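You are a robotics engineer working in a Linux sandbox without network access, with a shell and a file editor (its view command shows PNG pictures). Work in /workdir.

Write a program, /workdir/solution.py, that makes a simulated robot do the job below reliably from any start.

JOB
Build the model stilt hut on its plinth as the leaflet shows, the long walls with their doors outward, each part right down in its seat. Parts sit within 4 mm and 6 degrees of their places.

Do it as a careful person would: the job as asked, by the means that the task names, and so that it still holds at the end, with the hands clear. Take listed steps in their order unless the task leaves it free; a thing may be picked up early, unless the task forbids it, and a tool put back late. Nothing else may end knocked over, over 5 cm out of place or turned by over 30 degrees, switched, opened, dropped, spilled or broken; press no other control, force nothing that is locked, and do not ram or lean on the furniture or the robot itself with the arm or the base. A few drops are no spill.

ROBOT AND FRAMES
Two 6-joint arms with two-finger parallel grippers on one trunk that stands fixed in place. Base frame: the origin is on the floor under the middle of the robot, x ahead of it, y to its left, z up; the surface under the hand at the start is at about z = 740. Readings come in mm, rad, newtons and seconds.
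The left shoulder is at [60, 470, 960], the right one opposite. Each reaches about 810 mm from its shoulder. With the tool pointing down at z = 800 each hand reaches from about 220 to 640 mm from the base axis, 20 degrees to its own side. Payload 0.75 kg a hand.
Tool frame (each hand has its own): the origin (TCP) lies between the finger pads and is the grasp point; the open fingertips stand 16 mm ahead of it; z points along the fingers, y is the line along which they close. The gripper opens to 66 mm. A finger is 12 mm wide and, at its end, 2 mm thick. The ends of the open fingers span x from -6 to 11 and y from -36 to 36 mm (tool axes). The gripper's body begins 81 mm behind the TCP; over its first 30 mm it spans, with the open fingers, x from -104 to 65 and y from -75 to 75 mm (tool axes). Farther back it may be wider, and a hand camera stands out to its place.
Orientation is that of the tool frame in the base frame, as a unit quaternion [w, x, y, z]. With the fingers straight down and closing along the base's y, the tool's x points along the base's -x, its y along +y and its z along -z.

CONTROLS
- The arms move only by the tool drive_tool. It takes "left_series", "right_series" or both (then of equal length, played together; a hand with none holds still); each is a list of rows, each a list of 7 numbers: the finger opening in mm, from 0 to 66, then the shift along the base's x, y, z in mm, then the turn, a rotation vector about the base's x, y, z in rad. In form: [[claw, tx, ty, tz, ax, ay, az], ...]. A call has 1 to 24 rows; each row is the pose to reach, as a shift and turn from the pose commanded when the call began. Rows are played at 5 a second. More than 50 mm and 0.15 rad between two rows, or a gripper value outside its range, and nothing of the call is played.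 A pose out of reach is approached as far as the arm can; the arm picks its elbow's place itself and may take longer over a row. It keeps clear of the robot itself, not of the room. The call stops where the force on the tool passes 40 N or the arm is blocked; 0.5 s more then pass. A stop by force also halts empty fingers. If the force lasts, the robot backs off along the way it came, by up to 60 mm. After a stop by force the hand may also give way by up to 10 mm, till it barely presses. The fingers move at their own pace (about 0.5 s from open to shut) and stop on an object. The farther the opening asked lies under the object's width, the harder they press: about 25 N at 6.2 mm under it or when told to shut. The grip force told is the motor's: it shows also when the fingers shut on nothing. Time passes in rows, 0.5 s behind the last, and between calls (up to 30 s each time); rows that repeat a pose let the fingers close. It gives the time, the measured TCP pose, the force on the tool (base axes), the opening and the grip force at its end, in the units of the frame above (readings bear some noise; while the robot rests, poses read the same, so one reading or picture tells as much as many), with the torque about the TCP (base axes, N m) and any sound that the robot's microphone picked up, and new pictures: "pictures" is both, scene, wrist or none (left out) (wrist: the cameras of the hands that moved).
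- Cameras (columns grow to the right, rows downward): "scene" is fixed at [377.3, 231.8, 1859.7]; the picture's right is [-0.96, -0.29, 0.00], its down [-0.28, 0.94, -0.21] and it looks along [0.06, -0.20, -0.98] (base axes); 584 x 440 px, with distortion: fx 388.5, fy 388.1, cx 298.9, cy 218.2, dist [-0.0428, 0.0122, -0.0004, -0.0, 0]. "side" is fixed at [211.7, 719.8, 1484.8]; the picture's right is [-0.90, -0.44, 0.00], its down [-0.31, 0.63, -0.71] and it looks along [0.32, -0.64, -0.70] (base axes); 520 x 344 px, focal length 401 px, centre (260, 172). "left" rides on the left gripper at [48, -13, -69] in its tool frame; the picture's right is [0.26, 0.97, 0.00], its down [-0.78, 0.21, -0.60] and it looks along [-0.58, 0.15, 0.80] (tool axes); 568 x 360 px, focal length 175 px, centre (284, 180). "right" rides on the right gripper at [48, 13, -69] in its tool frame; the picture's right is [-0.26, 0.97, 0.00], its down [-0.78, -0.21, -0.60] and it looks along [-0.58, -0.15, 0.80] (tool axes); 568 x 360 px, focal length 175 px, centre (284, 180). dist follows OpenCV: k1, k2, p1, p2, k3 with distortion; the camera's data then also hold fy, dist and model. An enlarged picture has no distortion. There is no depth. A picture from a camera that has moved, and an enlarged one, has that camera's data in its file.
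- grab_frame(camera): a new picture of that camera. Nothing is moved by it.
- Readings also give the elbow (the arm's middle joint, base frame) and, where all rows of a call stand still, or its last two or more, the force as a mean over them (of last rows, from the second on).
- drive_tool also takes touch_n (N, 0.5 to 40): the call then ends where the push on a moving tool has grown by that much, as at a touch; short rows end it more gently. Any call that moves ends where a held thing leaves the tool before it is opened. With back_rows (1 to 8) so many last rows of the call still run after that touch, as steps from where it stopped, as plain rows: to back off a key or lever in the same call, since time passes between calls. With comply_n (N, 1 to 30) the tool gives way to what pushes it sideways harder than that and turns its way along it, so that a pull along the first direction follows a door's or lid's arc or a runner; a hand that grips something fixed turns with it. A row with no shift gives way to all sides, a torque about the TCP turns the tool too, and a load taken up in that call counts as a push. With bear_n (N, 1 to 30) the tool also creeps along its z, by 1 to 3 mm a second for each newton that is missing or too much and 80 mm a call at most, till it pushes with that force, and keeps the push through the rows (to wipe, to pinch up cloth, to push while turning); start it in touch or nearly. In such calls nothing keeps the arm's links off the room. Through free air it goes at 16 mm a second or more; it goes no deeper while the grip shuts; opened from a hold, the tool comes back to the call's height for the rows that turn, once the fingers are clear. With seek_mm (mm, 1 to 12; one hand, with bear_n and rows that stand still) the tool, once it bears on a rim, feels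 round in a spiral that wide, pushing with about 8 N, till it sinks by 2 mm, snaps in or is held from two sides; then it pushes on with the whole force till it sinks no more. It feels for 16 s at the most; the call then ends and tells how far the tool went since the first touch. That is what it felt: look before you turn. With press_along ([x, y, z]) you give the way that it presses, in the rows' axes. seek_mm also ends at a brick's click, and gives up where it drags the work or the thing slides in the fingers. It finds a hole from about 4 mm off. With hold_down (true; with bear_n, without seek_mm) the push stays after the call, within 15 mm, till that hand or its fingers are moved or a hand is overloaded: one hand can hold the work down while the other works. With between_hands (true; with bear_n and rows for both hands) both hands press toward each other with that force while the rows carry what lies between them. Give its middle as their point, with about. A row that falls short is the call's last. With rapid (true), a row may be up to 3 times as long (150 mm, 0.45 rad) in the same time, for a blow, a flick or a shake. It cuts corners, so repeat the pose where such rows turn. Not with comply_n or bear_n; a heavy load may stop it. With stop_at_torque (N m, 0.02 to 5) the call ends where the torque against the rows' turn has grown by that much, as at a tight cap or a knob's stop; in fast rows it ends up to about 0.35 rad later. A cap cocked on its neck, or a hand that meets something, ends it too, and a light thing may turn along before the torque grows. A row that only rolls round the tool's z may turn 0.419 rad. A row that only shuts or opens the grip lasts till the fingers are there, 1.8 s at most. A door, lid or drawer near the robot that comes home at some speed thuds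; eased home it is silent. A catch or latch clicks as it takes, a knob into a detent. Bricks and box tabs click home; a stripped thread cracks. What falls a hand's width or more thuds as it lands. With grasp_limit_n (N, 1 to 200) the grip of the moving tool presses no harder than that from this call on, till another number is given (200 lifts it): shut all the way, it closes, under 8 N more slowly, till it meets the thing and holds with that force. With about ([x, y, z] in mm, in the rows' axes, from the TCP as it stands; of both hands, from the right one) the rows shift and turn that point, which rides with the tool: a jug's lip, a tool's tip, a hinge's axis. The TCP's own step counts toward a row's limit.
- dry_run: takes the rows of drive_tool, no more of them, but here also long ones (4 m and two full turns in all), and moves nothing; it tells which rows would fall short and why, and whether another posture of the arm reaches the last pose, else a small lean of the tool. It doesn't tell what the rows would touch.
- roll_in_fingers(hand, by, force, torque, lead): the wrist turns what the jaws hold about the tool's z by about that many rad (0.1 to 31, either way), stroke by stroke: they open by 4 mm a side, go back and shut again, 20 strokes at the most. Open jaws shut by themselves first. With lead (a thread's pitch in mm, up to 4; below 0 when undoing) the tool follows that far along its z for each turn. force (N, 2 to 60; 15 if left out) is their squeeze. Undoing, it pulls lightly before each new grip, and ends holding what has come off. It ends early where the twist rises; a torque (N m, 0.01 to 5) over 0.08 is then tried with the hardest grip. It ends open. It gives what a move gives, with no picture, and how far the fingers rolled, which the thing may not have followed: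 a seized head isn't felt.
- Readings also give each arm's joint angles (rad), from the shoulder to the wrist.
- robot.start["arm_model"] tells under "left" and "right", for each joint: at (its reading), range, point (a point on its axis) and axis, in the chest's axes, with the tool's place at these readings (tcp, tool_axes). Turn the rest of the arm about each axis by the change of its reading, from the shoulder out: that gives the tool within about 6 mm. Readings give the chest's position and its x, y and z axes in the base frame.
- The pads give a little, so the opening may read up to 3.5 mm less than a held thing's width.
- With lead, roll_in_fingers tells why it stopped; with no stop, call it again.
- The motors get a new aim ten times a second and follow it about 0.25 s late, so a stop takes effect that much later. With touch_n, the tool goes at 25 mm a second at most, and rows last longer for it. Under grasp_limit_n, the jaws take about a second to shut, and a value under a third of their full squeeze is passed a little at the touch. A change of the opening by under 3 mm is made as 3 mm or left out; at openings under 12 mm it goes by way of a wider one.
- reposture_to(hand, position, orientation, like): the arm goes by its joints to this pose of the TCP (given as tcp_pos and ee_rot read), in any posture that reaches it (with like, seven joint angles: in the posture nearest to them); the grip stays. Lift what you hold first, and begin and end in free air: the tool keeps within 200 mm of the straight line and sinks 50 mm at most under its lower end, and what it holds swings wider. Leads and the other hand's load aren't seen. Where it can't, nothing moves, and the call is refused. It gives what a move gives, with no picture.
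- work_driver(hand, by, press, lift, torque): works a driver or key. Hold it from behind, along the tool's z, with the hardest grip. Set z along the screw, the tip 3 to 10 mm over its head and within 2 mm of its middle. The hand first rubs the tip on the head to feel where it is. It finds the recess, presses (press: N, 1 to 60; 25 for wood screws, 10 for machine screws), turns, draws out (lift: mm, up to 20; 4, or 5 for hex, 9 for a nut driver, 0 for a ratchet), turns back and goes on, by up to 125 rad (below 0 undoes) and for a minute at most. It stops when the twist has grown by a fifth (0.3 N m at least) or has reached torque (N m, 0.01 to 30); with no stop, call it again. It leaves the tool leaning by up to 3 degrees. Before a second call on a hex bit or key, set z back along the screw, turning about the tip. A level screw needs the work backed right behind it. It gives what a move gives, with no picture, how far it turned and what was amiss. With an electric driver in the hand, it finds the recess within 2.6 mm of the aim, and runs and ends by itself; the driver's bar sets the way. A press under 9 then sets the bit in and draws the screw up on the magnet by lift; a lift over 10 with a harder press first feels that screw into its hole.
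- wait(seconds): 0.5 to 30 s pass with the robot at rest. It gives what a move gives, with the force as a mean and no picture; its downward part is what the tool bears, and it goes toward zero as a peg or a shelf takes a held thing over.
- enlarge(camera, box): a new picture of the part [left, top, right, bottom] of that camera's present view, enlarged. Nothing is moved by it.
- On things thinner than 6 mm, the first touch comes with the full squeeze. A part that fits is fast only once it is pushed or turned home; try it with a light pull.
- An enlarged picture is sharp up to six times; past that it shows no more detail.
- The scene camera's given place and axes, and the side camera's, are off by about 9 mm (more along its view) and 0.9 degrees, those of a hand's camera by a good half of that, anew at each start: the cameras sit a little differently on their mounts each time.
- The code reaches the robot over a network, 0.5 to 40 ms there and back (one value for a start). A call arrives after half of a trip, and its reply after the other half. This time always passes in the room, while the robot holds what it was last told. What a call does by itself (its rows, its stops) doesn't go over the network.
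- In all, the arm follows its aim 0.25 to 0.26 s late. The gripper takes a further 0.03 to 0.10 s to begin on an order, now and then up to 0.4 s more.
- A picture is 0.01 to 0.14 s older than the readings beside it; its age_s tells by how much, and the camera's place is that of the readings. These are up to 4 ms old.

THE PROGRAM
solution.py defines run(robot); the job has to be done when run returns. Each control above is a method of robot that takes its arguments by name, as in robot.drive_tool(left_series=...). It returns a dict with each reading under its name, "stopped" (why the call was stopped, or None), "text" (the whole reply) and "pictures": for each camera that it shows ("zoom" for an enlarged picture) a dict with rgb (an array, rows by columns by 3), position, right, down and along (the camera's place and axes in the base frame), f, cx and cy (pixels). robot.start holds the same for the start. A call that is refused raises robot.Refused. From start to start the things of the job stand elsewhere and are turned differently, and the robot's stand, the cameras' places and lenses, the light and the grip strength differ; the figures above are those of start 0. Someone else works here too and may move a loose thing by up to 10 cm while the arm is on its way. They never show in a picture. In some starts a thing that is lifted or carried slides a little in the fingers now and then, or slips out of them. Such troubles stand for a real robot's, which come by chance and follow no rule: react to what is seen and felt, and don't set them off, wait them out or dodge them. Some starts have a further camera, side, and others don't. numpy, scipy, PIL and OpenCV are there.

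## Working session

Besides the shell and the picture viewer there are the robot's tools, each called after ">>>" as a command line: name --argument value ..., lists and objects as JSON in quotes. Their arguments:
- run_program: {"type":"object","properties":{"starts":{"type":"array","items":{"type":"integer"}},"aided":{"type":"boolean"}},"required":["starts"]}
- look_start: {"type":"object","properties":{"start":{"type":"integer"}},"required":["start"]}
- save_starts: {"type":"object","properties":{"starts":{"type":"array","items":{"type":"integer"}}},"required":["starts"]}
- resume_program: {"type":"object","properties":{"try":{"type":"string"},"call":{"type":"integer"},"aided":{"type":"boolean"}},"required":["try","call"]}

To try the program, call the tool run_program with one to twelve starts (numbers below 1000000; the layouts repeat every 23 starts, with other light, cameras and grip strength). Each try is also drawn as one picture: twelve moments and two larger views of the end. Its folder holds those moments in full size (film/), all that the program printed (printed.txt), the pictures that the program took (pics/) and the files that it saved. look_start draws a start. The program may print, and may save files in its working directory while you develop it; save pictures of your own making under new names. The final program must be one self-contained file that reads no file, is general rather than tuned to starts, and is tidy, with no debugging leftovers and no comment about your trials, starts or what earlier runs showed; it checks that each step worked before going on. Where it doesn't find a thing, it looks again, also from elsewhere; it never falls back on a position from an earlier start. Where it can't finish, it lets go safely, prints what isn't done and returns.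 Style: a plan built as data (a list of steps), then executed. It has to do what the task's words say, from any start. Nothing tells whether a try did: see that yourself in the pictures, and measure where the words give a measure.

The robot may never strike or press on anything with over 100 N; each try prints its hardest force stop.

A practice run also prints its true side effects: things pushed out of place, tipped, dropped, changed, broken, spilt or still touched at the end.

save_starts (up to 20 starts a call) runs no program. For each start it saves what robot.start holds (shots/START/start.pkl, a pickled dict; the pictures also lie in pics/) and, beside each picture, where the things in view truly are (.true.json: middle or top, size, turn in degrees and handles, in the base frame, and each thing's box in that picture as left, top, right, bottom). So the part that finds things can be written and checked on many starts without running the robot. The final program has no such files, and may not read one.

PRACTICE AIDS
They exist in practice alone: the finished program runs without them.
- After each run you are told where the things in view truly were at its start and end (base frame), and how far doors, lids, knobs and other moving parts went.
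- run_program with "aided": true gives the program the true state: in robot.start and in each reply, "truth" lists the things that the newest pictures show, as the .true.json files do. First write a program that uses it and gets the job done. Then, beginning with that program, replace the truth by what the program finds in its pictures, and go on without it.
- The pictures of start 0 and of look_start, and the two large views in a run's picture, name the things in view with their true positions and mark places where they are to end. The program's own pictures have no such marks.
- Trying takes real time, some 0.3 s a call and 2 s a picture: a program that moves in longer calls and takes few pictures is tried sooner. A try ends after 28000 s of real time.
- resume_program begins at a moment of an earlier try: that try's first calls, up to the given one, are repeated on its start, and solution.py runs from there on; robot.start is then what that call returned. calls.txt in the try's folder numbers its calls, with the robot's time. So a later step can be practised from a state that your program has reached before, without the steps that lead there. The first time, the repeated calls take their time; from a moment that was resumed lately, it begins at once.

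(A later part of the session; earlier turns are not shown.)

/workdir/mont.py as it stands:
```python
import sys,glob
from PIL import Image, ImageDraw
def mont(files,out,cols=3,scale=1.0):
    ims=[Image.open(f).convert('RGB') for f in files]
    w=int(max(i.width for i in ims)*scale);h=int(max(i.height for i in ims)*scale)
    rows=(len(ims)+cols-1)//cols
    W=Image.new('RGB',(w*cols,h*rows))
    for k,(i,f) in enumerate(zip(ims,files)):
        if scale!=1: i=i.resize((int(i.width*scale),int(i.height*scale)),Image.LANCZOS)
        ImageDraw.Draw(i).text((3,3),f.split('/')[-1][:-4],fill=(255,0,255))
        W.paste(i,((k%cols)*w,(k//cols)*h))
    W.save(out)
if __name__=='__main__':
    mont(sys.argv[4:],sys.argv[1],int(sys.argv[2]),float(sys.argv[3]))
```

>>> resume_program --try "086_start283" --call 507 --aided true

```text
start 283: the program ran to its end; ended at 507 s after 2 calls; force stops 0; side effects: hut wall2 is still touched; picture: runs/087_start283/film.png
truly, at the start (base frame, mm): hut plinth middle [492.0, 90.0, 755.0], turned -88.0 degrees; dark stilt middle [339.0, 299.0, 782.0], turned -91.0 degrees; dark stilt middle [338.0, 253.0, 782.0], turned -91.0 degrees; dark stilt middle [337.0, 207.0, 782.0], turned -91.0 degrees; dark stilt middle [336.0, 161.0, 782.0], turned -91.0 degrees; dark beam middle [435.0, 254.0, 754.0], turned -90.0 degrees; deck board middle [613.0, 409.0, 747.0], turned -161.0 degrees; long wall middle [321.0, -176.0, 768.0], turned 96.0 degrees; white end wall middle [452.0, -69.0, 764.0], turned -107.0 degrees; roof half middle [540.0, -148.0, 762.0], turned -83.0 degrees; white railing middle [346.0, -4.0, 756.0], turned 0.0 degrees; dark beam middle [454.0, 306.0, 754.0], turned -103.0 degrees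; deck board middle [369.0, 484.0, 747.0], turned 88.0 degrees; long wall middle [277.0, -24.0, 768.0], turned -81.0 degrees; white end wall middle [427.0, -120.0, 764.0], turned -103.0 degrees; roof half middle [559.0, -257.0, 762.0], turned -162.0 degrees
truly, at the end (base frame, mm): hut plinth middle [492.0, 90.0, 755.0], turned -88.0 degrees; dark stilt middle [476.0, 136.0, 784.0], turned 33.0 degrees; dark stilt middle [479.0, 52.0, 784.0], turned 151.0 degrees; dark stilt middle [560.0, 138.0, 784.0], turned -177.0 degrees; dark stilt middle [563.0, 55.0, 784.0], turned -179.0 degrees; dark beam middle [521.0, 53.0, 826.0], turned 92.0 degrees; deck board middle [491.0, 94.0, 833.0], turned 92.0 degrees; long wall middle [640.0, 79.0, 785.0], turned 84.0 degrees; white end wall middle [452.0, -69.0, 764.0], turned -107.0 degrees; roof half middle [540.0, -148.0, 762.0], turned -83.0 degrees; white railing middle [346.0, -4.0, 756.0], turned 0.0 degrees; dark beam middle [518.0, 137.0, 826.0], turned 92.0 degrees; deck board middle [547.0, 96.0, 833.0], turned 92.0 degrees; long wall middle [493.0, 92.0, 869.0], turned -88.0 degrees; white end wall middle [427.0, -120.0, 764.0], turned -103.0 degrees; roof half middle [559.0, -257.0, 762.0], turned -162.0 degrees
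{'t': 506.6, 'left_tcp_pos': [493.3, 95.9, 889.7], 'left_ee_rot': [0.065, 0.673, 0.73, -0.103], 'left_contact_force': [-8.6, 6.5, 4.4], 'left_torque': [-0.12, -0.13, 0.05], 'left_grip_width': 13.0, 'left_finger_force': 33.3, 'left_joint angles': [0.637, 0.782, 0.0, 0.948, 0.225, 1.309, -0.901], 'left_elbow': [263.9, 319.2, 1130.8]}

dark stilt [476.0, 136.0, 784.0] 1
dark stilt [479.0, 52.0, 784.0] 0
dark stilt [560.0, 138.0, 784.0] 0
dark stilt [563.0, 55.0, 784.0] 0
dark beam [521.0, 53.0, 826.0] 0
deck board [491.0, 94.0, 833.0] 0
long wall [639.0, 81.0, 784.0] 134
white end wall [452.0, -69.0, 764.0] 0
dark beam [518.0, 137.0, 826.0] 0
deck board [547.0, 96.0, 833.0] 0
long wall [493.0, 92.0, 869.0] 0
white end wall [427.0, -120.0, 764.0] 0
```

```bash
cd /workdir; P=runs/086_start283/pics; python3 mont.py v/a.jpg 3 0.85 $P/494_zoom.png $P/499_zoom.png $P/508_zoom.png $P/513_zoom.png $P/534_zoom.png $P/539_zoom.png $P/507_left.png $P/512_left.png $P/533_left.png
```

```text
(no output)
```

View /workdir/v/a.jpg

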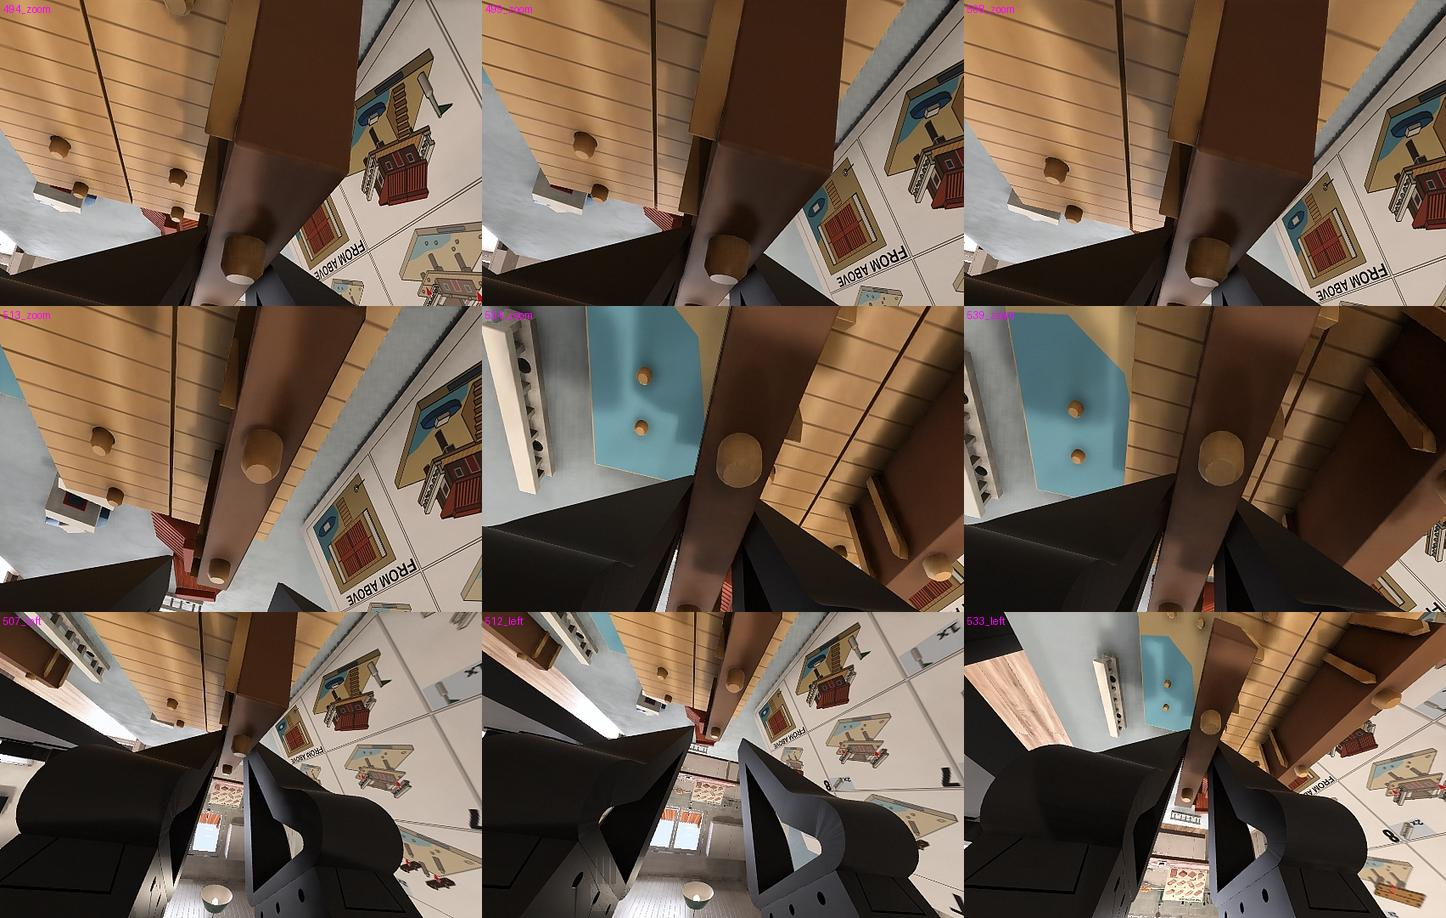

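>>> run_program --starts '[283,285,288,289,290,291,292,293,294,295,296,297]'

```text
start 283: the program ran to its end; ended at 1083 s after 1076 calls; force stops 0; side effects: none; picture: runs/088_start283/film.png
truly, at the start (base frame, mm): hut plinth middle [492.0, 90.0, 755.0], turned -88.0 degrees; dark stilt middle [339.0, 299.0, 782.0], turned -91.0 degrees; dark stilt middle [338.0, 253.0, 782.0], turned -91.0 degrees; dark stilt middle [337.0, 207.0, 782.0], turned -91.0 degrees; dark stilt middle [336.0, 161.0, 782.0], turned -91.0 degrees; dark beam middle [435.0, 254.0, 754.0], turned -90.0 degrees; deck board middle [613.0, 409.0, 747.0], turned -161.0 degrees; long wall middle [321.0, -176.0, 768.0], turned 96.0 degrees; white end wall middle [452.0, -69.0, 764.0], turned -107.0 degrees; roof half middle [540.0, -148.0, 762.0], turned -83.0 degrees; white railing middle [346.0, -4.0, 756.0], turned 0.0 degrees; dark beam middle [454.0, 306.0, 754.0], turned -103.0 degrees; deck board middle [369.0, 484.0, 747.0], turned 88.0 degrees; long wall middle [277.0, -24.0, 768.0], turned -81.0 degrees; white end wall middle [427.0, -120.0, 764.0], turned -103.0 degrees; roof half middle [559.0, -257.0, 762.0], turned -162.0 degrees
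truly, at the end (base frame, mm): hut plinth middle [492.0, 90.0, 755.0], turned -88.0 degrees; dark stilt middle [476.0, 136.0, 784.0], turned 35.0 degrees; dark stilt middle [479.0, 52.0, 784.0], turned 149.0 degrees; dark stilt middle [560.0, 139.0, 784.0], turned -176.0 degrees; dark stilt middle [563.0, 55.0, 784.0], turned -180.0 degrees; dark beam middle [521.0, 53.0, 826.0], turned 92.0 degrees; deck board middle [492.0, 95.0, 833.0], turned 92.0 degrees; long wall middle [547.0, 96.0, 862.0], turned 91.0 degrees; white end wall middle [521.0, 54.0, 858.0], turned -88.0 degrees; roof half middle [521.0, 66.0, 906.0], turned -88.0 degrees; white railing middle [523.0, 16.0, 850.0], turned 91.0 degrees; dark beam middle [519.0, 137.0, 826.0], turned 92.0 degrees; deck board middle [549.0, 96.0, 833.0], turned 92.0 degrees; long wall middle [493.0, 94.0, 862.0], turned -88.0 degrees; white end wall middle [519.0, 138.0, 858.0], turned 92.0 degrees; roof half middle [520.0, 123.0, 906.0], turned 92.0 degrees

start 285: the program ran to its end; ended at 1286 s after 1199 calls; force stops 0; side effects: none; picture: runs/088_start285/film.png
truly, at the start (base frame, mm): hut plinth middle [577.0, -20.0, 755.0], turned -90.0 degrees; dark stilt middle [399.0, 255.0, 782.0], turned -97.0 degrees; dark stilt middle [393.0, 209.0, 782.0], turned -97.0 degrees; dark stilt middle [387.0, 164.0, 782.0], turned -97.0 degrees; dark stilt middle [381.0, 118.0, 782.0], turned -97.0 degrees; dark beam middle [402.0, -38.0, 754.0], turned -152.0 degrees; deck board middle [698.0, 241.0, 747.0], turned -168.0 degrees; long wall middle [404.0, -246.0, 768.0], turned -74.0 degrees; white end wall middle [673.0, -226.0, 764.0], turned -42.0 degrees; roof half middle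 [558.0, -403.0, 762.0], turned -144.0 degrees; white railing middle [455.0, -320.0, 756.0], turned -3.0 degrees; dark beam middle [523.0, 293.0, 754.0], turned 155.0 degrees; deck board middle [671.0, 400.0, 747.0], turned -35.0 degrees; long wall middle [507.0, -238.0, 768.0], turned -109.0 degrees; white end wall middle [575.0, -269.0, 764.0], turned -144.0 degrees; roof half middle [673.0, -363.0, 762.0], turned -5.0 degrees
truly, at the end (base frame, mm): hut plinth middle [541.0, -30.0, 755.0], turned -85.0 degrees; dark stilt middle [523.0, 16.0, 784.0], turned -8.0 degrees; dark stilt middle [613.0, -61.0, 784.0], turned -131.0 degrees; dark beam middle [572.0, -65.0, 826.0], turned 95.0 degrees; deck board middle [540.0, -25.0, 833.0], turned 95.0 degrees; long wall middle [542.0, -25.0, 862.0], turned -85.0 degrees; white end wall middle [564.0, 19.0, 858.0], turned -85.0 degrees; roof half middle [571.0, -51.0, 906.0], turned -86.0 degrees; white railing middle [562.0, 56.0, 850.0], turned -86.0 degrees; dark beam middle [565.0, 19.0, 826.0], turned -85.0 degrees; deck board middle [597.0, -21.0, 833.0], turned -85.0 degrees; long wall middle [595.0, -20.0, 862.0], turned 95.0 degrees; white end wall middle [572.0, -65.0, 858.0], turned -86.0 degrees; roof half middle [566.0, 6.0, 906.0], turned -85.0 degrees; white railing middle [575.0, -102.0, 850.0], turned -85.0 degrees; white flag pole middle [452.0, 62.0, 802.0], turned 95.0 degrees

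start 288: the program ran to its end; ended at 1105 s after 1095 calls; force stops 0; side effects: none; picture: runs/088_start288/film.png
truly, at the start (base frame, mm): hut plinth middle [540.0, -84.0, 755.0], turned 1.0 degrees; dark stilt middle [368.0, 144.0, 782.0], turned -87.0 degrees; dark stilt middle [371.0, 98.0, 782.0], turned -87.0 degrees; dark stilt middle [373.0, 52.0, 782.0], turned -87.0 degrees; dark stilt middle [376.0, 6.0, 782.0], turned -87.0 degrees; dark beam middle [580.0, 89.0, 754.0], turned -85.0 degrees; deck board middle [627.0, 348.0, 747.0], turned 51.0 degrees; long wall middle [339.0, -229.0, 768.0], turned 105.0 degrees; white end wall middle [472.0, -255.0, 764.0], turned 24.0 degrees; roof half middle [590.0, -245.0, 762.0], turned -90.0 degrees; white railing middle [445.0, -429.0, 756.0], turned 78.0 degrees; dark beam middle [486.0, 232.0, 754.0], turned 142.0 degrees; deck board middle [384.0, 404.0, 747.0], turned -144.0 degrees; long wall middle [393.0, -229.0, 768.0], turned -84.0 degrees; white end wall middle [552.0, -345.0, 764.0], turned -161.0 degrees; roof half middle [574.0, -454.0, 762.0], turned -7.0 degrees
truly, at the end (base frame, mm): hut plinth middle [524.0, -50.0, 755.0], turned -5.0 degrees; dark stilt middle [567.0, 16.0, 784.0], turned -18.0 degrees; dark stilt middle [483.0, 23.0, 784.0], turned -19.0 degrees; dark stilt middle [475.0, -61.0, 784.0], turned -81.0 degrees; dark stilt middle [560.0, -68.0, 784.0], turned -64.0 degrees; dark beam middle [480.0, -19.0, 826.0], turned 175.0 degrees; deck board middle [519.0, -50.0, 833.0], turned -5.0 degrees; long wall middle [524.0, 5.0, 862.0], turned 175.0 degrees; white end wall middle [564.0, -26.0, 858.0], turned -5.0 degrees; roof half middle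 [494.0, -19.0, 906.0], turned 175.0 degrees; white railing middle [443.0, -16.0, 850.0], turned -5.0 degrees; dark beam middle [563.0, -26.0, 826.0], turned -5.0 degrees; deck board middle [525.0, 6.0, 833.0], turned -5.0 degrees; long wall middle [519.0, -49.0, 862.0], turned -5.0 degrees; white end wall middle [480.0, -18.0, 858.0], turned -5.0 degrees; roof half middle [551.0, -24.0, 906.0], turned -5.0 degrees

start 289: the program ran to its end; ended at 983 s after 928 calls; force stops 0; side effects: none; picture: runs/088_start289/film.png
truly, at the start (base frame, mm): hut plinth middle [548.0, -25.0, 755.0], turned -91.0 degrees; dark stilt middle [385.0, 242.0, 782.0], turned -88.0 degrees; dark stilt middle [387.0, 196.0, 782.0], turned -88.0 degrees; dark stilt middle [389.0, 150.0, 782.0], turned -88.0 degrees; dark stilt middle [390.0, 104.0, 782.0], turned -88.0 degrees; dark beam middle [466.0, 344.0, 754.0], turned -7.0 degrees; deck board middle [529.0, 201.0, 747.0], turned -19.0 degrees; long wall middle [327.0, -198.0, 768.0], turned -127.0 degrees; white end wall middle [400.0, -69.0, 764.0], turned -111.0 degrees; roof half middle [600.0, -226.0, 762.0], turned -98.0 degrees; white railing middle [376.0, -437.0, 756.0], turned -95.0 degrees; dark beam middle [319.0, -11.0, 754.0], turned -173.0 degrees; deck board middle [596.0, 433.0, 747.0], turned -167.0 degrees; long wall middle [410.0, -230.0, 768.0], turned -81.0 degrees; white end wall middle [507.0, -317.0, 764.0], turned -144.0 degrees; roof half middle [632.0, -340.0, 762.0], turned 87.0 degrees
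truly, at the end (base frame, mm): hut plinth middle [513.0, -33.0, 755.0], turned -84.0 degrees; dark stilt middle [578.0, 20.0, 784.0], turned -9.0 degrees; dark stilt middle [494.0, 12.0, 784.0], turned -176.0 degrees; dark stilt middle [503.0, -71.0, 784.0], turned -159.0 degrees; dark beam middle [536.0, 16.0, 826.0], turned 96.0 degrees; deck board middle [512.0, -29.0, 833.0], turned -84.0 degrees; long wall middle [458.0, -35.0, 776.0], turned -85.0 degrees; white end wall middle [468.0, 322.0, 764.0], turned 5.0 degrees; roof half middle [600.0, -226.0, 762.0], turned -98.0 degrees; white railing middle [376.0, -437.0, 756.0], turned -95.0 degrees; dark beam middle [545.0, -67.0, 826.0], turned 96.0 degrees; deck board middle [569.0, -23.0, 833.0], turned 96.0 degrees; long wall middle [567.0, -23.0, 862.0], turned 95.0 degrees; white end wall middle [452.0, -488.0, 764.0], turned 13.0 degrees; roof half middle [632.0, -340.0, 762.0], turned 87.0 degrees; white railing middle [565.0, -456.0, 756.0], turned -160.0 degrees
seat part 12 (end): the front long wall has left its seat
seat part 12 (end): no part can be brought to the place of the front long wall
seat part 12 (end): no part can be brought to the place of the front long wall
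seat part 12 (end): no part can be brought to the place of the front long wall
seat part 12 (end): no part can be brought to the place of the front long wall
seat part 12 (end): no part can be brought to the place of the front long wall
seat part 12 (end): no part can be brought to the place of the front long wall
seat part 12 (end): no part can be brought to the place of the front long wall
seat part 12 (end): no part can be brought to the place of the front long wall
gave up seat part 12 (end)

start 290: the program ran to its end; ended at 1069 s after 1053 calls; force stops 0; side effects: none; picture: runs/088_start290/film.png
truly, at the start (base frame, mm): hut plinth middle [478.0, -70.0, 755.0], turned -90.0 degrees; dark stilt middle [323.0, 202.0, 782.0], turned -95.0 degrees; dark stilt middle [319.0, 156.0, 782.0], turned -95.0 degrees; dark stilt middle [315.0, 110.0, 782.0], turned -95.0 degrees; dark stilt middle [311.0, 65.0, 782.0], turned -95.0 degrees; dark beam middle [461.0, 115.0, 754.0], turned 83.0 degrees; deck board middle [668.0, 231.0, 747.0], turned -2.0 degrees; long wall middle [339.0, -316.0, 768.0], turned 90.0 degrees; white end wall middle [396.0, -207.0, 764.0], turned -98.0 degrees; roof half middle [557.0, -243.0, 762.0], turned -89.0 degrees; white railing middle [676.0, -449.0, 756.0], turned 32.0 degrees; dark beam middle [300.0, -117.0, 754.0], turned -89.0 degrees; deck board middle [426.0, 374.0, 747.0], turned -130.0 degrees; long wall middle [291.0, -252.0, 768.0], turned -101.0 degrees; white end wall middle [404.0, -239.0, 764.0], turned -91.0 degrees; roof half middle [664.0, -327.0, 762.0], turned 90.0 degrees
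truly, at the end (base frame, mm): hut plinth middle [478.0, -70.0, 755.0], turned -90.0 degrees; dark stilt middle [463.0, -107.0, 784.0], turned -12.0 degrees; dark stilt middle [463.0, -23.0, 784.0], turned 179.0 degrees; dark stilt middle [547.0, -23.0, 784.0], turned -123.0 degrees; dark stilt middle [547.0, -107.0, 784.0], turned -122.0 degrees; dark beam middle [506.0, -106.0, 826.0], turned 90.0 degrees; deck board middle [477.0, -64.0, 833.0], turned -90.0 degrees; long wall middle [532.0, -65.0, 862.0], turned 90.0 degrees; white end wall middle [505.0, -22.0, 858.0], turned -90.0 degrees; roof half middle [505.0, -36.0, 906.0], turned -90.0 degrees; white railing middle [505.0, -144.0, 850.0], turned 90.0 degrees; dark beam middle [505.0, -22.0, 826.0], turned 90.0 degrees; deck board middle [534.0, -65.0, 833.0], turned -90.0 degrees; long wall middle [479.0, -65.0, 862.0], turned -90.0 degrees; white end wall middle [505.0, -107.0, 858.0], turned 90.0 degrees; roof half middle [506.0, -93.0, 906.0], turned 90.0 degrees
seat part 6 (beam): the plinth isn't where it was
seat part 16 (roof): the roof has slipped out of the fingers

start 291: the program ran to its end; ended at 1124 s after 1072 calls; force stops 0; side effects: none; picture: runs/088_start291/film.png
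truly, at the start (base frame, mm): hut plinth middle [485.0, -102.0, 755.0], turned -92.0 degrees; dark stilt middle [310.0, 170.0, 782.0], turned -96.0 degrees; dark stilt middle [305.0, 124.0, 782.0], turned -96.0 degrees; dark stilt middle [300.0, 79.0, 782.0], turned -96.0 degrees; dark stilt middle [295.0, 33.0, 782.0], turned -96.0 degrees; dark beam middle [450.0, 64.0, 754.0], turned -88.0 degrees; deck board middle [501.0, 151.0, 747.0], turned 6.0 degrees; long wall middle [327.0, -279.0, 768.0], turned 103.0 degrees; white end wall middle [473.0, -327.0, 764.0], turned 176.0 degrees; roof half middle [406.0, -617.0, 762.0], turned -28.0 degrees; white railing middle [464.0, -426.0, 756.0], turned -90.0 degrees; dark beam middle [280.0, -89.0, 754.0], turned 5.0 degrees; deck board middle [445.0, 301.0, 747.0], turned 141.0 degrees; long wall middle [413.0, -335.0, 768.0], turned -75.0 degrees; white end wall middle [422.0, -494.0, 764.0], turned 46.0 degrees; roof half middle [624.0, -427.0, 762.0], turned 96.0 degrees
truly, at the end (base frame, mm): hut plinth middle [429.0, -76.0, 755.0], turned -92.0 degrees; dark stilt middle [417.0, -28.0, 784.0], turned -16.0 degrees; dark stilt middle [413.0, -113.0, 784.0], turned 179.0 degrees; dark stilt middle [498.0, -116.0, 784.0], turned -124.0 degrees; dark stilt middle [501.0, -32.0, 784.0], turned -169.0 degrees; dark beam middle [458.0, -30.0, 826.0], turned -92.0 degrees; deck board middle [485.0, -74.0, 833.0], turned -92.0 degrees; long wall middle [430.0, -71.0, 862.0], turned -92.0 degrees; white end wall middle [459.0, -30.0, 858.0], turned 88.0 degrees; roof half middle [458.0, -44.0, 906.0], turned -92.0 degrees; white railing middle [454.0, -152.0, 850.0], turned -93.0 degrees; dark beam middle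 [456.0, -114.0, 826.0], turned -92.0 degrees; deck board middle [429.0, -71.0, 833.0], turned -92.0 degrees; long wall middle [484.0, -73.0, 862.0], turned 88.0 degrees; white end wall middle [455.0, -114.0, 858.0], turned 88.0 degrees; roof half middle [456.0, -101.0, 906.0], turned 88.0 degrees
draw the plinth within reach: the plinth isn't where it was

start 292: the program ran to its end; ended at 1064 s after 1008 calls; force stops 0; side effects: none; picture: runs/088_start292/film.png
truly, at the start (base frame, mm): hut plinth middle [419.0, 25.0, 755.0], turned -167.0 degrees; dark stilt middle [315.0, 321.0, 782.0], turned -90.0 degrees; dark stilt middle [315.0, 275.0, 782.0], turned -90.0 degrees; dark stilt middle [315.0, 229.0, 782.0], turned -90.0 degrees; dark stilt middle [315.0, 183.0, 782.0], turned -90.0 degrees; dark beam middle [419.0, 223.0, 754.0], turned 90.0 degrees; deck board middle [461.0, 328.0, 747.0], turned -11.0 degrees; long wall middle [292.0, -187.0, 768.0], turned -82.0 degrees; white end wall middle [422.0, -146.0, 764.0], turned -78.0 degrees; roof half middle [551.0, -188.0, 762.0], turned 126.0 degrees; white railing middle [475.0, -428.0, 756.0], turned -179.0 degrees; dark beam middle [665.0, 325.0, 754.0], turned -166.0 degrees; deck board middle [481.0, 461.0, 747.0], turned -34.0 degrees; long wall middle [370.0, -179.0, 768.0], turned 95.0 degrees; white end wall middle [383.0, -303.0, 764.0], turned -124.0 degrees; roof half middle [557.0, -308.0, 762.0], turned 69.0 degrees
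truly, at the end (base frame, mm): hut plinth middle [419.0, 25.0, 755.0], turned -167.0 degrees; dark stilt middle [380.0, 31.0, 784.0], turned 117.0 degrees; dark stilt middle [399.0, -51.0, 784.0], turned 150.0 degrees; dark stilt middle [462.0, 50.0, 784.0], turned 164.0 degrees; dark stilt middle [480.0, -32.0, 784.0], turned 175.0 degrees; dark beam middle [471.0, 9.0, 826.0], turned 13.0 degrees; deck board middle [424.0, 28.0, 833.0], turned -167.0 degrees; long wall middle [436.0, -26.0, 862.0], turned 13.0 degrees; white end wall middle [389.0, -9.0, 858.0], turned 13.0 degrees; roof half middle [403.0, -6.0, 906.0], turned -167.0 degrees; white railing middle [354.0, -18.0, 850.0], turned -167.0 degrees; dark beam middle [389.0, -9.0, 826.0], turned -167.0 degrees; deck board middle [437.0, -28.0, 833.0], turned 13.0 degrees; long wall middle [424.0, 26.0, 862.0], turned -167.0 degrees; white end wall middle [471.0, 9.0, 858.0], turned 14.0 degrees; roof half middle [458.0, 7.0, 906.0], turned -167.0 degrees
seat part 5 (beam): the beam isn't where it was

start 293: the program ran to its end; ended at 1112 s after 1108 calls; force stops 0; side effects: none; picture: runs/088_start293/film.png
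truly, at the start (base frame, mm): hut plinth middle [477.0, 76.0, 755.0], turned 175.0 degrees; dark stilt middle [321.0, 310.0, 782.0], turned -91.0 degrees; dark stilt middle [320.0, 264.0, 782.0], turned -91.0 degrees; dark stilt middle [319.0, 218.0, 782.0], turned -91.0 degrees; dark stilt middle [319.0, 172.0, 782.0], turned -91.0 degrees; dark beam middle [437.0, 333.0, 754.0], turned -89.0 degrees; deck board middle [508.0, 429.0, 747.0], turned -4.0 degrees; long wall middle [305.0, -127.0, 768.0], turned -76.0 degrees; white end wall middle [424.0, -95.0, 764.0], turned -41.0 degrees; roof half middle [290.0, 7.0, 762.0], turned -75.0 degrees; white railing middle [451.0, -388.0, 756.0], turned -169.0 degrees; dark beam middle [269.0, 261.0, 754.0], turned 2.0 degrees; deck board middle [425.0, 559.0, 747.0], turned 40.0 degrees; long wall middle [363.0, -145.0, 768.0], turned 81.0 degrees; white end wall middle [519.0, -135.0, 764.0], turned 80.0 degrees; roof half middle [551.0, -246.0, 762.0], turned -10.0 degrees
truly, at the end (base frame, mm): hut plinth middle [477.0, 76.0, 755.0], turned 175.0 degrees; dark stilt middle [435.0, 10.0, 784.0], turned -5.0 degrees; dark stilt middle [442.0, 94.0, 784.0], turned 40.0 degrees; dark stilt middle [518.0, 3.0, 784.0], turned 175.0 degrees; dark stilt middle [526.0, 87.0, 784.0], turned -172.0 degrees; dark beam middle [522.0, 45.0, 826.0], turned 175.0 degrees; deck board middle [478.0, 20.0, 833.0], turned 175.0 degrees; long wall middle [478.0, 22.0, 862.0], turned -5.0 degrees; white end wall middle [439.0, 52.0, 858.0], turned -5.0 degrees; roof half middle [452.0, 51.0, 906.0], turned -5.0 degrees; white railing middle [402.0, 55.0, 850.0], turned -5.0 degrees; dark beam middle [439.0, 52.0, 826.0],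 turned 175.0 degrees; deck board middle [483.0, 77.0, 833.0], turned 175.0 degrees; long wall middle [483.0, 75.0, 862.0], turned 175.0 degrees; white end wall middle [522.0, 45.0, 858.0], turned 175.0 degrees; roof half middle [509.0, 46.0, 906.0], turned -5.0 degrees
seat part 12 (end): there is no room to set the end down as it is held

start 294: the program ran to its end; ended at 1161 s after 1090 calls; force stops 0; side effects: none; picture: runs/088_start294/film.png
truly, at the start (base frame, mm): hut plinth middle [458.0, 73.0, 755.0], turned -90.0 degrees; dark stilt middle [290.0, 380.0, 782.0], turned -93.0 degrees; dark stilt middle [287.0, 334.0, 782.0], turned -93.0 degrees; dark stilt middle [285.0, 288.0, 782.0], turned -93.0 degrees; dark stilt middle [282.0, 242.0, 782.0], turned -93.0 degrees; dark beam middle [410.0, 253.0, 754.0], turned -125.0 degrees; deck board middle [464.0, 371.0, 747.0], turned 1.0 degrees; long wall middle [318.0, -60.0, 768.0], turned -81.0 degrees; white end wall middle [431.0, -85.0, 764.0], turned 109.0 degrees; roof half middle [542.0, -124.0, 762.0], turned -91.0 degrees; white railing middle [474.0, -240.0, 756.0], turned -102.0 degrees; dark beam middle [299.0, 522.0, 754.0], turned -23.0 degrees; deck board middle [564.0, 494.0, 747.0], turned 167.0 degrees; long wall middle [369.0, -115.0, 768.0], turned -91.0 degrees; white end wall middle [448.0, -179.0, 764.0], turned 178.0 degrees; roof half middle [616.0, -228.0, 762.0], turned 129.0 degrees
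truly, at the end (base frame, mm): hut plinth middle [459.0, 73.0, 755.0], turned -90.0 degrees; dark stilt middle [444.0, 120.0, 784.0], turned 13.0 degrees; dark stilt middle [444.0, 36.0, 784.0], turned 134.0 degrees; dark stilt middle [528.0, 36.0, 784.0], turned 166.0 degrees; dark beam middle [486.0, 120.0, 826.0], turned -90.0 degrees; deck board middle [515.0, 78.0, 833.0], turned 90.0 degrees; long wall middle [513.0, 78.0, 862.0], turned 90.0 degrees; roof half middle [487.0, 49.0, 906.0], turned -90.0 degrees; white railing middle [487.0, 156.0, 850.0], turned 90.0 degrees; dark beam middle [486.0, 36.0, 826.0], turned 90.0 degrees; deck board middle [458.0, 78.0, 833.0], turned 90.0 degrees; long wall middle [460.0, 77.0, 862.0], turned -90.0 degrees; white end wall middle [486.0, 36.0, 858.0], turned 90.0 degrees; roof half middle [487.0, 106.0, 906.0], turned 91.0 degrees; white railing middle [487.0, -1.0, 850.0], turned 90.0 degrees; white flag pole middle [377.0, 172.0, 802.0], turned 90.0 degrees

start 295: the program ran to its end; ended at 1463 s after 1383 calls; force stops 0; side effects: none; picture: runs/088_start295/film.png
truly, at the start (base frame, mm): hut plinth middle [546.0, -132.0, 755.0], turned 97.0 degrees; dark stilt middle [365.0, 89.0, 782.0], turned -100.0 degrees; dark stilt middle [357.0, 43.0, 782.0], turned -100.0 degrees; dark stilt middle [349.0, -2.0, 782.0], turned -100.0 degrees; dark stilt middle [342.0, -47.0, 782.0], turned -100.0 degrees; dark beam middle [477.0, 31.0, 754.0], turned 100.0 degrees; deck board middle [510.0, 170.0, 747.0], turned 10.0 degrees; long wall middle [340.0, -301.0, 768.0], turned 129.0 degrees; white end wall middle [529.0, -301.0, 764.0], turned -34.0 degrees; roof half middle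 [610.0, -300.0, 762.0], turned -90.0 degrees; white railing middle [382.0, -424.0, 756.0], turned -97.0 degrees; dark beam middle [490.0, 79.0, 754.0], turned -88.0 degrees; deck board middle [575.0, 352.0, 747.0], turned 15.0 degrees; long wall middle [441.0, -324.0, 768.0], turned -88.0 degrees; white end wall middle [498.0, -362.0, 764.0], turned -99.0 degrees; roof half middle [596.0, -407.0, 762.0], turned 89.0 degrees
truly, at the end (base frame, mm): hut plinth middle [532.0, -159.0, 755.0], turned 107.0 degrees; dark stilt middle [455.0, -142.0, 784.0], turned 163.0 degrees; dark stilt middle [479.0, -224.0, 784.0], turned -28.0 degrees; dark stilt middle [535.0, -119.0, 784.0], turned -88.0 degrees; dark stilt middle [559.0, -200.0, 784.0], turned -132.0 degrees; dark beam middle [519.0, -211.0, 826.0], turned -74.0 degrees; deck board middle [480.0, -179.0, 833.0], turned -74.0 degrees; long wall middle [534.0, -164.0, 862.0], turned 106.0 degrees; white end wall middle [496.0, -130.0, 858.0], turned -74.0 degrees; roof half middle [516.0, -198.0, 906.0], turned -74.0 degrees; white railing middle [530.0, -246.0, 850.0], turned -74.0 degrees; dark beam middle [496.0, -131.0, 826.0], turned 106.0 degrees; deck board middle [535.0, -163.0, 833.0], turned -74.0 degrees; long wall middle [482.0, -179.0, 862.0], turned -74.0 degrees; white end wall middle [519.0, -211.0, 858.0], turned -74.0 degrees; roof half middle [500.0, -144.0, 906.0], turned -74.0 degrees

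start 296: the program ran to its end; ended at 1160 s after 1143 calls; force stops 0; side effects: none; picture: runs/088_start296/film.png
truly, at the start (base frame, mm): hut plinth middle [484.0, 24.0, 755.0], turned -89.0 degrees; dark stilt middle [292.0, 340.0, 782.0], turned -93.0 degrees; dark stilt middle [290.0, 294.0, 782.0], turned -93.0 degrees; dark stilt middle [288.0, 248.0, 782.0], turned -93.0 degrees; dark stilt middle [285.0, 202.0, 782.0], turned -93.0 degrees; dark beam middle [399.0, 328.0, 754.0], turned 130.0 degrees; deck board middle [633.0, 306.0, 747.0], turned 177.0 degrees; long wall middle [301.0, -237.0, 768.0], turned -81.0 degrees; white end wall middle [520.0, -171.0, 764.0], turned -89.0 degrees; roof half middle [546.0, -384.0, 762.0], turned 123.0 degrees; white railing middle [456.0, -278.0, 756.0], turned 123.0 degrees; dark beam middle [314.0, 38.0, 754.0], turned -9.0 degrees; deck board middle [490.0, 453.0, 747.0], turned -12.0 degrees; long wall middle [357.0, -184.0, 768.0], turned 78.0 degrees; white end wall middle [359.0, -271.0, 764.0], turned 109.0 degrees; roof half middle [416.0, -435.0, 762.0], turned -94.0 degrees
truly, at the end (base frame, mm): hut plinth middle [484.0, 24.0, 755.0], turned -89.0 degrees; dark stilt middle [555.0, -11.0, 784.0], turned 31.0 degrees; dark stilt middle [469.0, 71.0, 784.0], turned 32.0 degrees; dark stilt middle [471.0, -13.0, 784.0], turned 170.0 degrees; dark stilt middle [553.0, 73.0, 784.0], turned -179.0 degrees; dark beam middle [511.0, 72.0, 826.0], turned 91.0 degrees; deck board middle [484.0, 29.0, 833.0], turned 91.0 degrees; long wall middle [539.0, 31.0, 862.0], turned 92.0 degrees; white end wall middle [512.0, 72.0, 858.0], turned 92.0 degrees; roof half middle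 [514.0, 1.0, 906.0], turned 92.0 degrees; white railing middle [510.0, 109.0, 850.0], turned -89.0 degrees; dark beam middle [513.0, -12.0, 826.0], turned -89.0 degrees; deck board middle [541.0, 30.0, 833.0], turned 92.0 degrees; long wall middle [486.0, 29.0, 862.0], turned -88.0 degrees; white end wall middle [514.0, -12.0, 858.0], turned -88.0 degrees; roof half middle [512.0, 59.0, 906.0], turned -88.0 degrees

start 297: the program ran to its end; ended at 1382 s after 1340 calls; force stops 0; side effects: none; picture: runs/088_start297/film.png
truly, at the start (base frame, mm): hut plinth middle [577.0, 30.0, 755.0], turned -90.0 degrees; dark stilt middle [457.0, 326.0, 782.0], turned -90.0 degrees; dark stilt middle [457.0, 280.0, 782.0], turned -90.0 degrees; dark stilt middle [457.0, 234.0, 782.0], turned -90.0 degrees; dark stilt middle [457.0, 188.0, 782.0], turned -90.0 degrees; dark beam middle [376.0, 65.0, 754.0], turned -17.0 degrees; deck board middle [734.0, 392.0, 747.0], turned 138.0 degrees; long wall middle [408.0, -228.0, 768.0], turned -76.0 degrees; white end wall middle [639.0, -171.0, 764.0], turned 33.0 degrees; roof half middle [587.0, -403.0, 762.0], turned -62.0 degrees; white railing middle [354.0, -118.0, 756.0], turned 9.0 degrees; dark beam middle [569.0, 317.0, 754.0], turned 69.0 degrees; deck board middle [504.0, 468.0, 747.0], turned 25.0 degrees; long wall middle [498.0, -160.0, 768.0], turned -91.0 degrees; white end wall middle [573.0, -246.0, 764.0], turned -120.0 degrees; roof half middle [690.0, -241.0, 762.0], turned -90.0 degrees
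truly, at the end (base frame, mm): hut plinth middle [539.0, 38.0, 755.0], turned -88.0 degrees; dark stilt middle [610.0, 3.0, 784.0], turned -43.0 degrees; dark stilt middle [607.0, 87.0, 784.0], turned -16.0 degrees; dark stilt middle [523.0, 84.0, 784.0], turned -179.0 degrees; dark stilt middle [527.0, 0.0, 784.0], turned -165.0 degrees; dark beam middle [569.0, 2.0, 826.0], turned 92.0 degrees; deck board middle [539.0, 42.0, 833.0], turned 92.0 degrees; long wall middle [594.0, 45.0, 862.0], turned 92.0 degrees; white end wall middle [565.0, 86.0, 858.0], turned 92.0 degrees; roof half middle [566.0, 72.0, 906.0], turned -87.0 degrees; white railing middle [570.0, -36.0, 850.0], turned -88.0 degrees; dark beam middle [565.0, 85.0, 826.0], turned 92.0 degrees; deck board middle [596.0, 45.0, 833.0], turned -88.0 degrees; long wall middle [540.0, 42.0, 862.0], turned -87.0 degrees; white end wall middle [569.0, 2.0, 858.0], turned -88.0 degrees; roof half middle [568.0, 15.0, 906.0], turned -88.0 degrees
```

```bash
cd /workdir; grep -n "STEP\|^== \|TROUBLE\|! call\|rests\|seated\|peck" runs/088_start289/log.txt | sed -n '/STEP 15/,$p' | cut -c1-220 | head -70
```

```text
767:STEP 15 rt_10_(wall) call 571
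768:== front long wall right cost 3.11 tilt 40.0 at [ 3.61  0.   42.78]   t 604.2
817:  peck [0. 0.] [0.44 0.11 3.17] 3.2
830:  rests 0.25 seen [[-0.5, 0.6, 0.2], [-0.5, 0.1, -0.0]] least 0.0 lift 0.0
838:  seated 0.72 [-0.27 -0.39 -0.1  -0.86  0.28  0.12]
839:STEP 16 art_11_(end) call 611
840:== right end wall right cost 1.8 tilt 32.0 at [ 0.    5.94 54.97]   t 641.4
883:  peck [0. 0.] [ 0.04 -0.07 42.58] 42.62
898:  rests 18.94 seen [[-0.0, -0.0, 19.1], [0.2, -0.0, 18.2]] least 0.0 lift 20.0
904:  seated 0.97 [ 0.11 -0.29  0.46  0.42  0.16  0.08]
905:STEP 17 art_12_(end) call 656
906:== left end wall right cost 3.5 tilt 46.0 at [ 0.   -4.37 50.4 ]   t 681.7
959:  peck [0. 0.] [ 1.07  2.83 42.12] 42.11
975:  rests 20.08 seen [[0.8, -1.2, 20.5], [0.7, -1.2, 19.3]] least 11.81 lift 20.0
976:! call 703 drive_tool None | right joints allow a turn about the tool's z of: [1.92, -4.014] / heard: thud
982:  seated 0.95 [-0.32 -0.09  0.25  0.44  0.53  0.19]
983:== suspect front long wall
991:  seated 0.0 [0. 0. 0. 0. 0. 0.]
992:TROUBLE the front long wall has left its seat
995:== examine wall [514.4  -30.37 833.55]
1005:== examine end [546.77 -68.56 833.81]
1014:== examine end [538.18  15.74 833.41]
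1025:== RELAY end right cost 4.27 tilt 23.0 at [ 0.    4.97 26.76]   t 770.3
1072:  rests -0.4
1081:== RELAY end left cost 5.13 tilt 46.0 at [ 0.   -4.37 27.4 ]   t 820.3
1133:  rests -0.25
1142:TROUBLE no part can be brought to the place of the front long wall
1145:== examine wall [430.18 -38.73 774.77]
1154:TROUBLE no part can be brought to the place of the front long wall
1157:== examine wall [431.88 -39.4  778.5 ]
1166:TROUBLE no part can be brought to the place of the front long wall
1169:== examine wall [432.3  -39.08 778.52]
1178:TROUBLE no part can be brought to the place of the front long wall
1181:== examine wall [432.46 -39.16 778.52]
1190:TROUBLE no part can be brought to the place of the front long wall
1193:== examine wall [432.67 -39.4  778.51]
1202:TROUBLE no part can be brought to the place of the front long wall
1205:== examine wall [432.72 -39.33 778.51]
1214:TROUBLE no part can be brought to the place of the front long wall
1217:== examine wall [432.27 -39.4  778.52]
1226:TROUBLE no part can be brought to the place of the front long wall
1227:TROUBLE gave up
```

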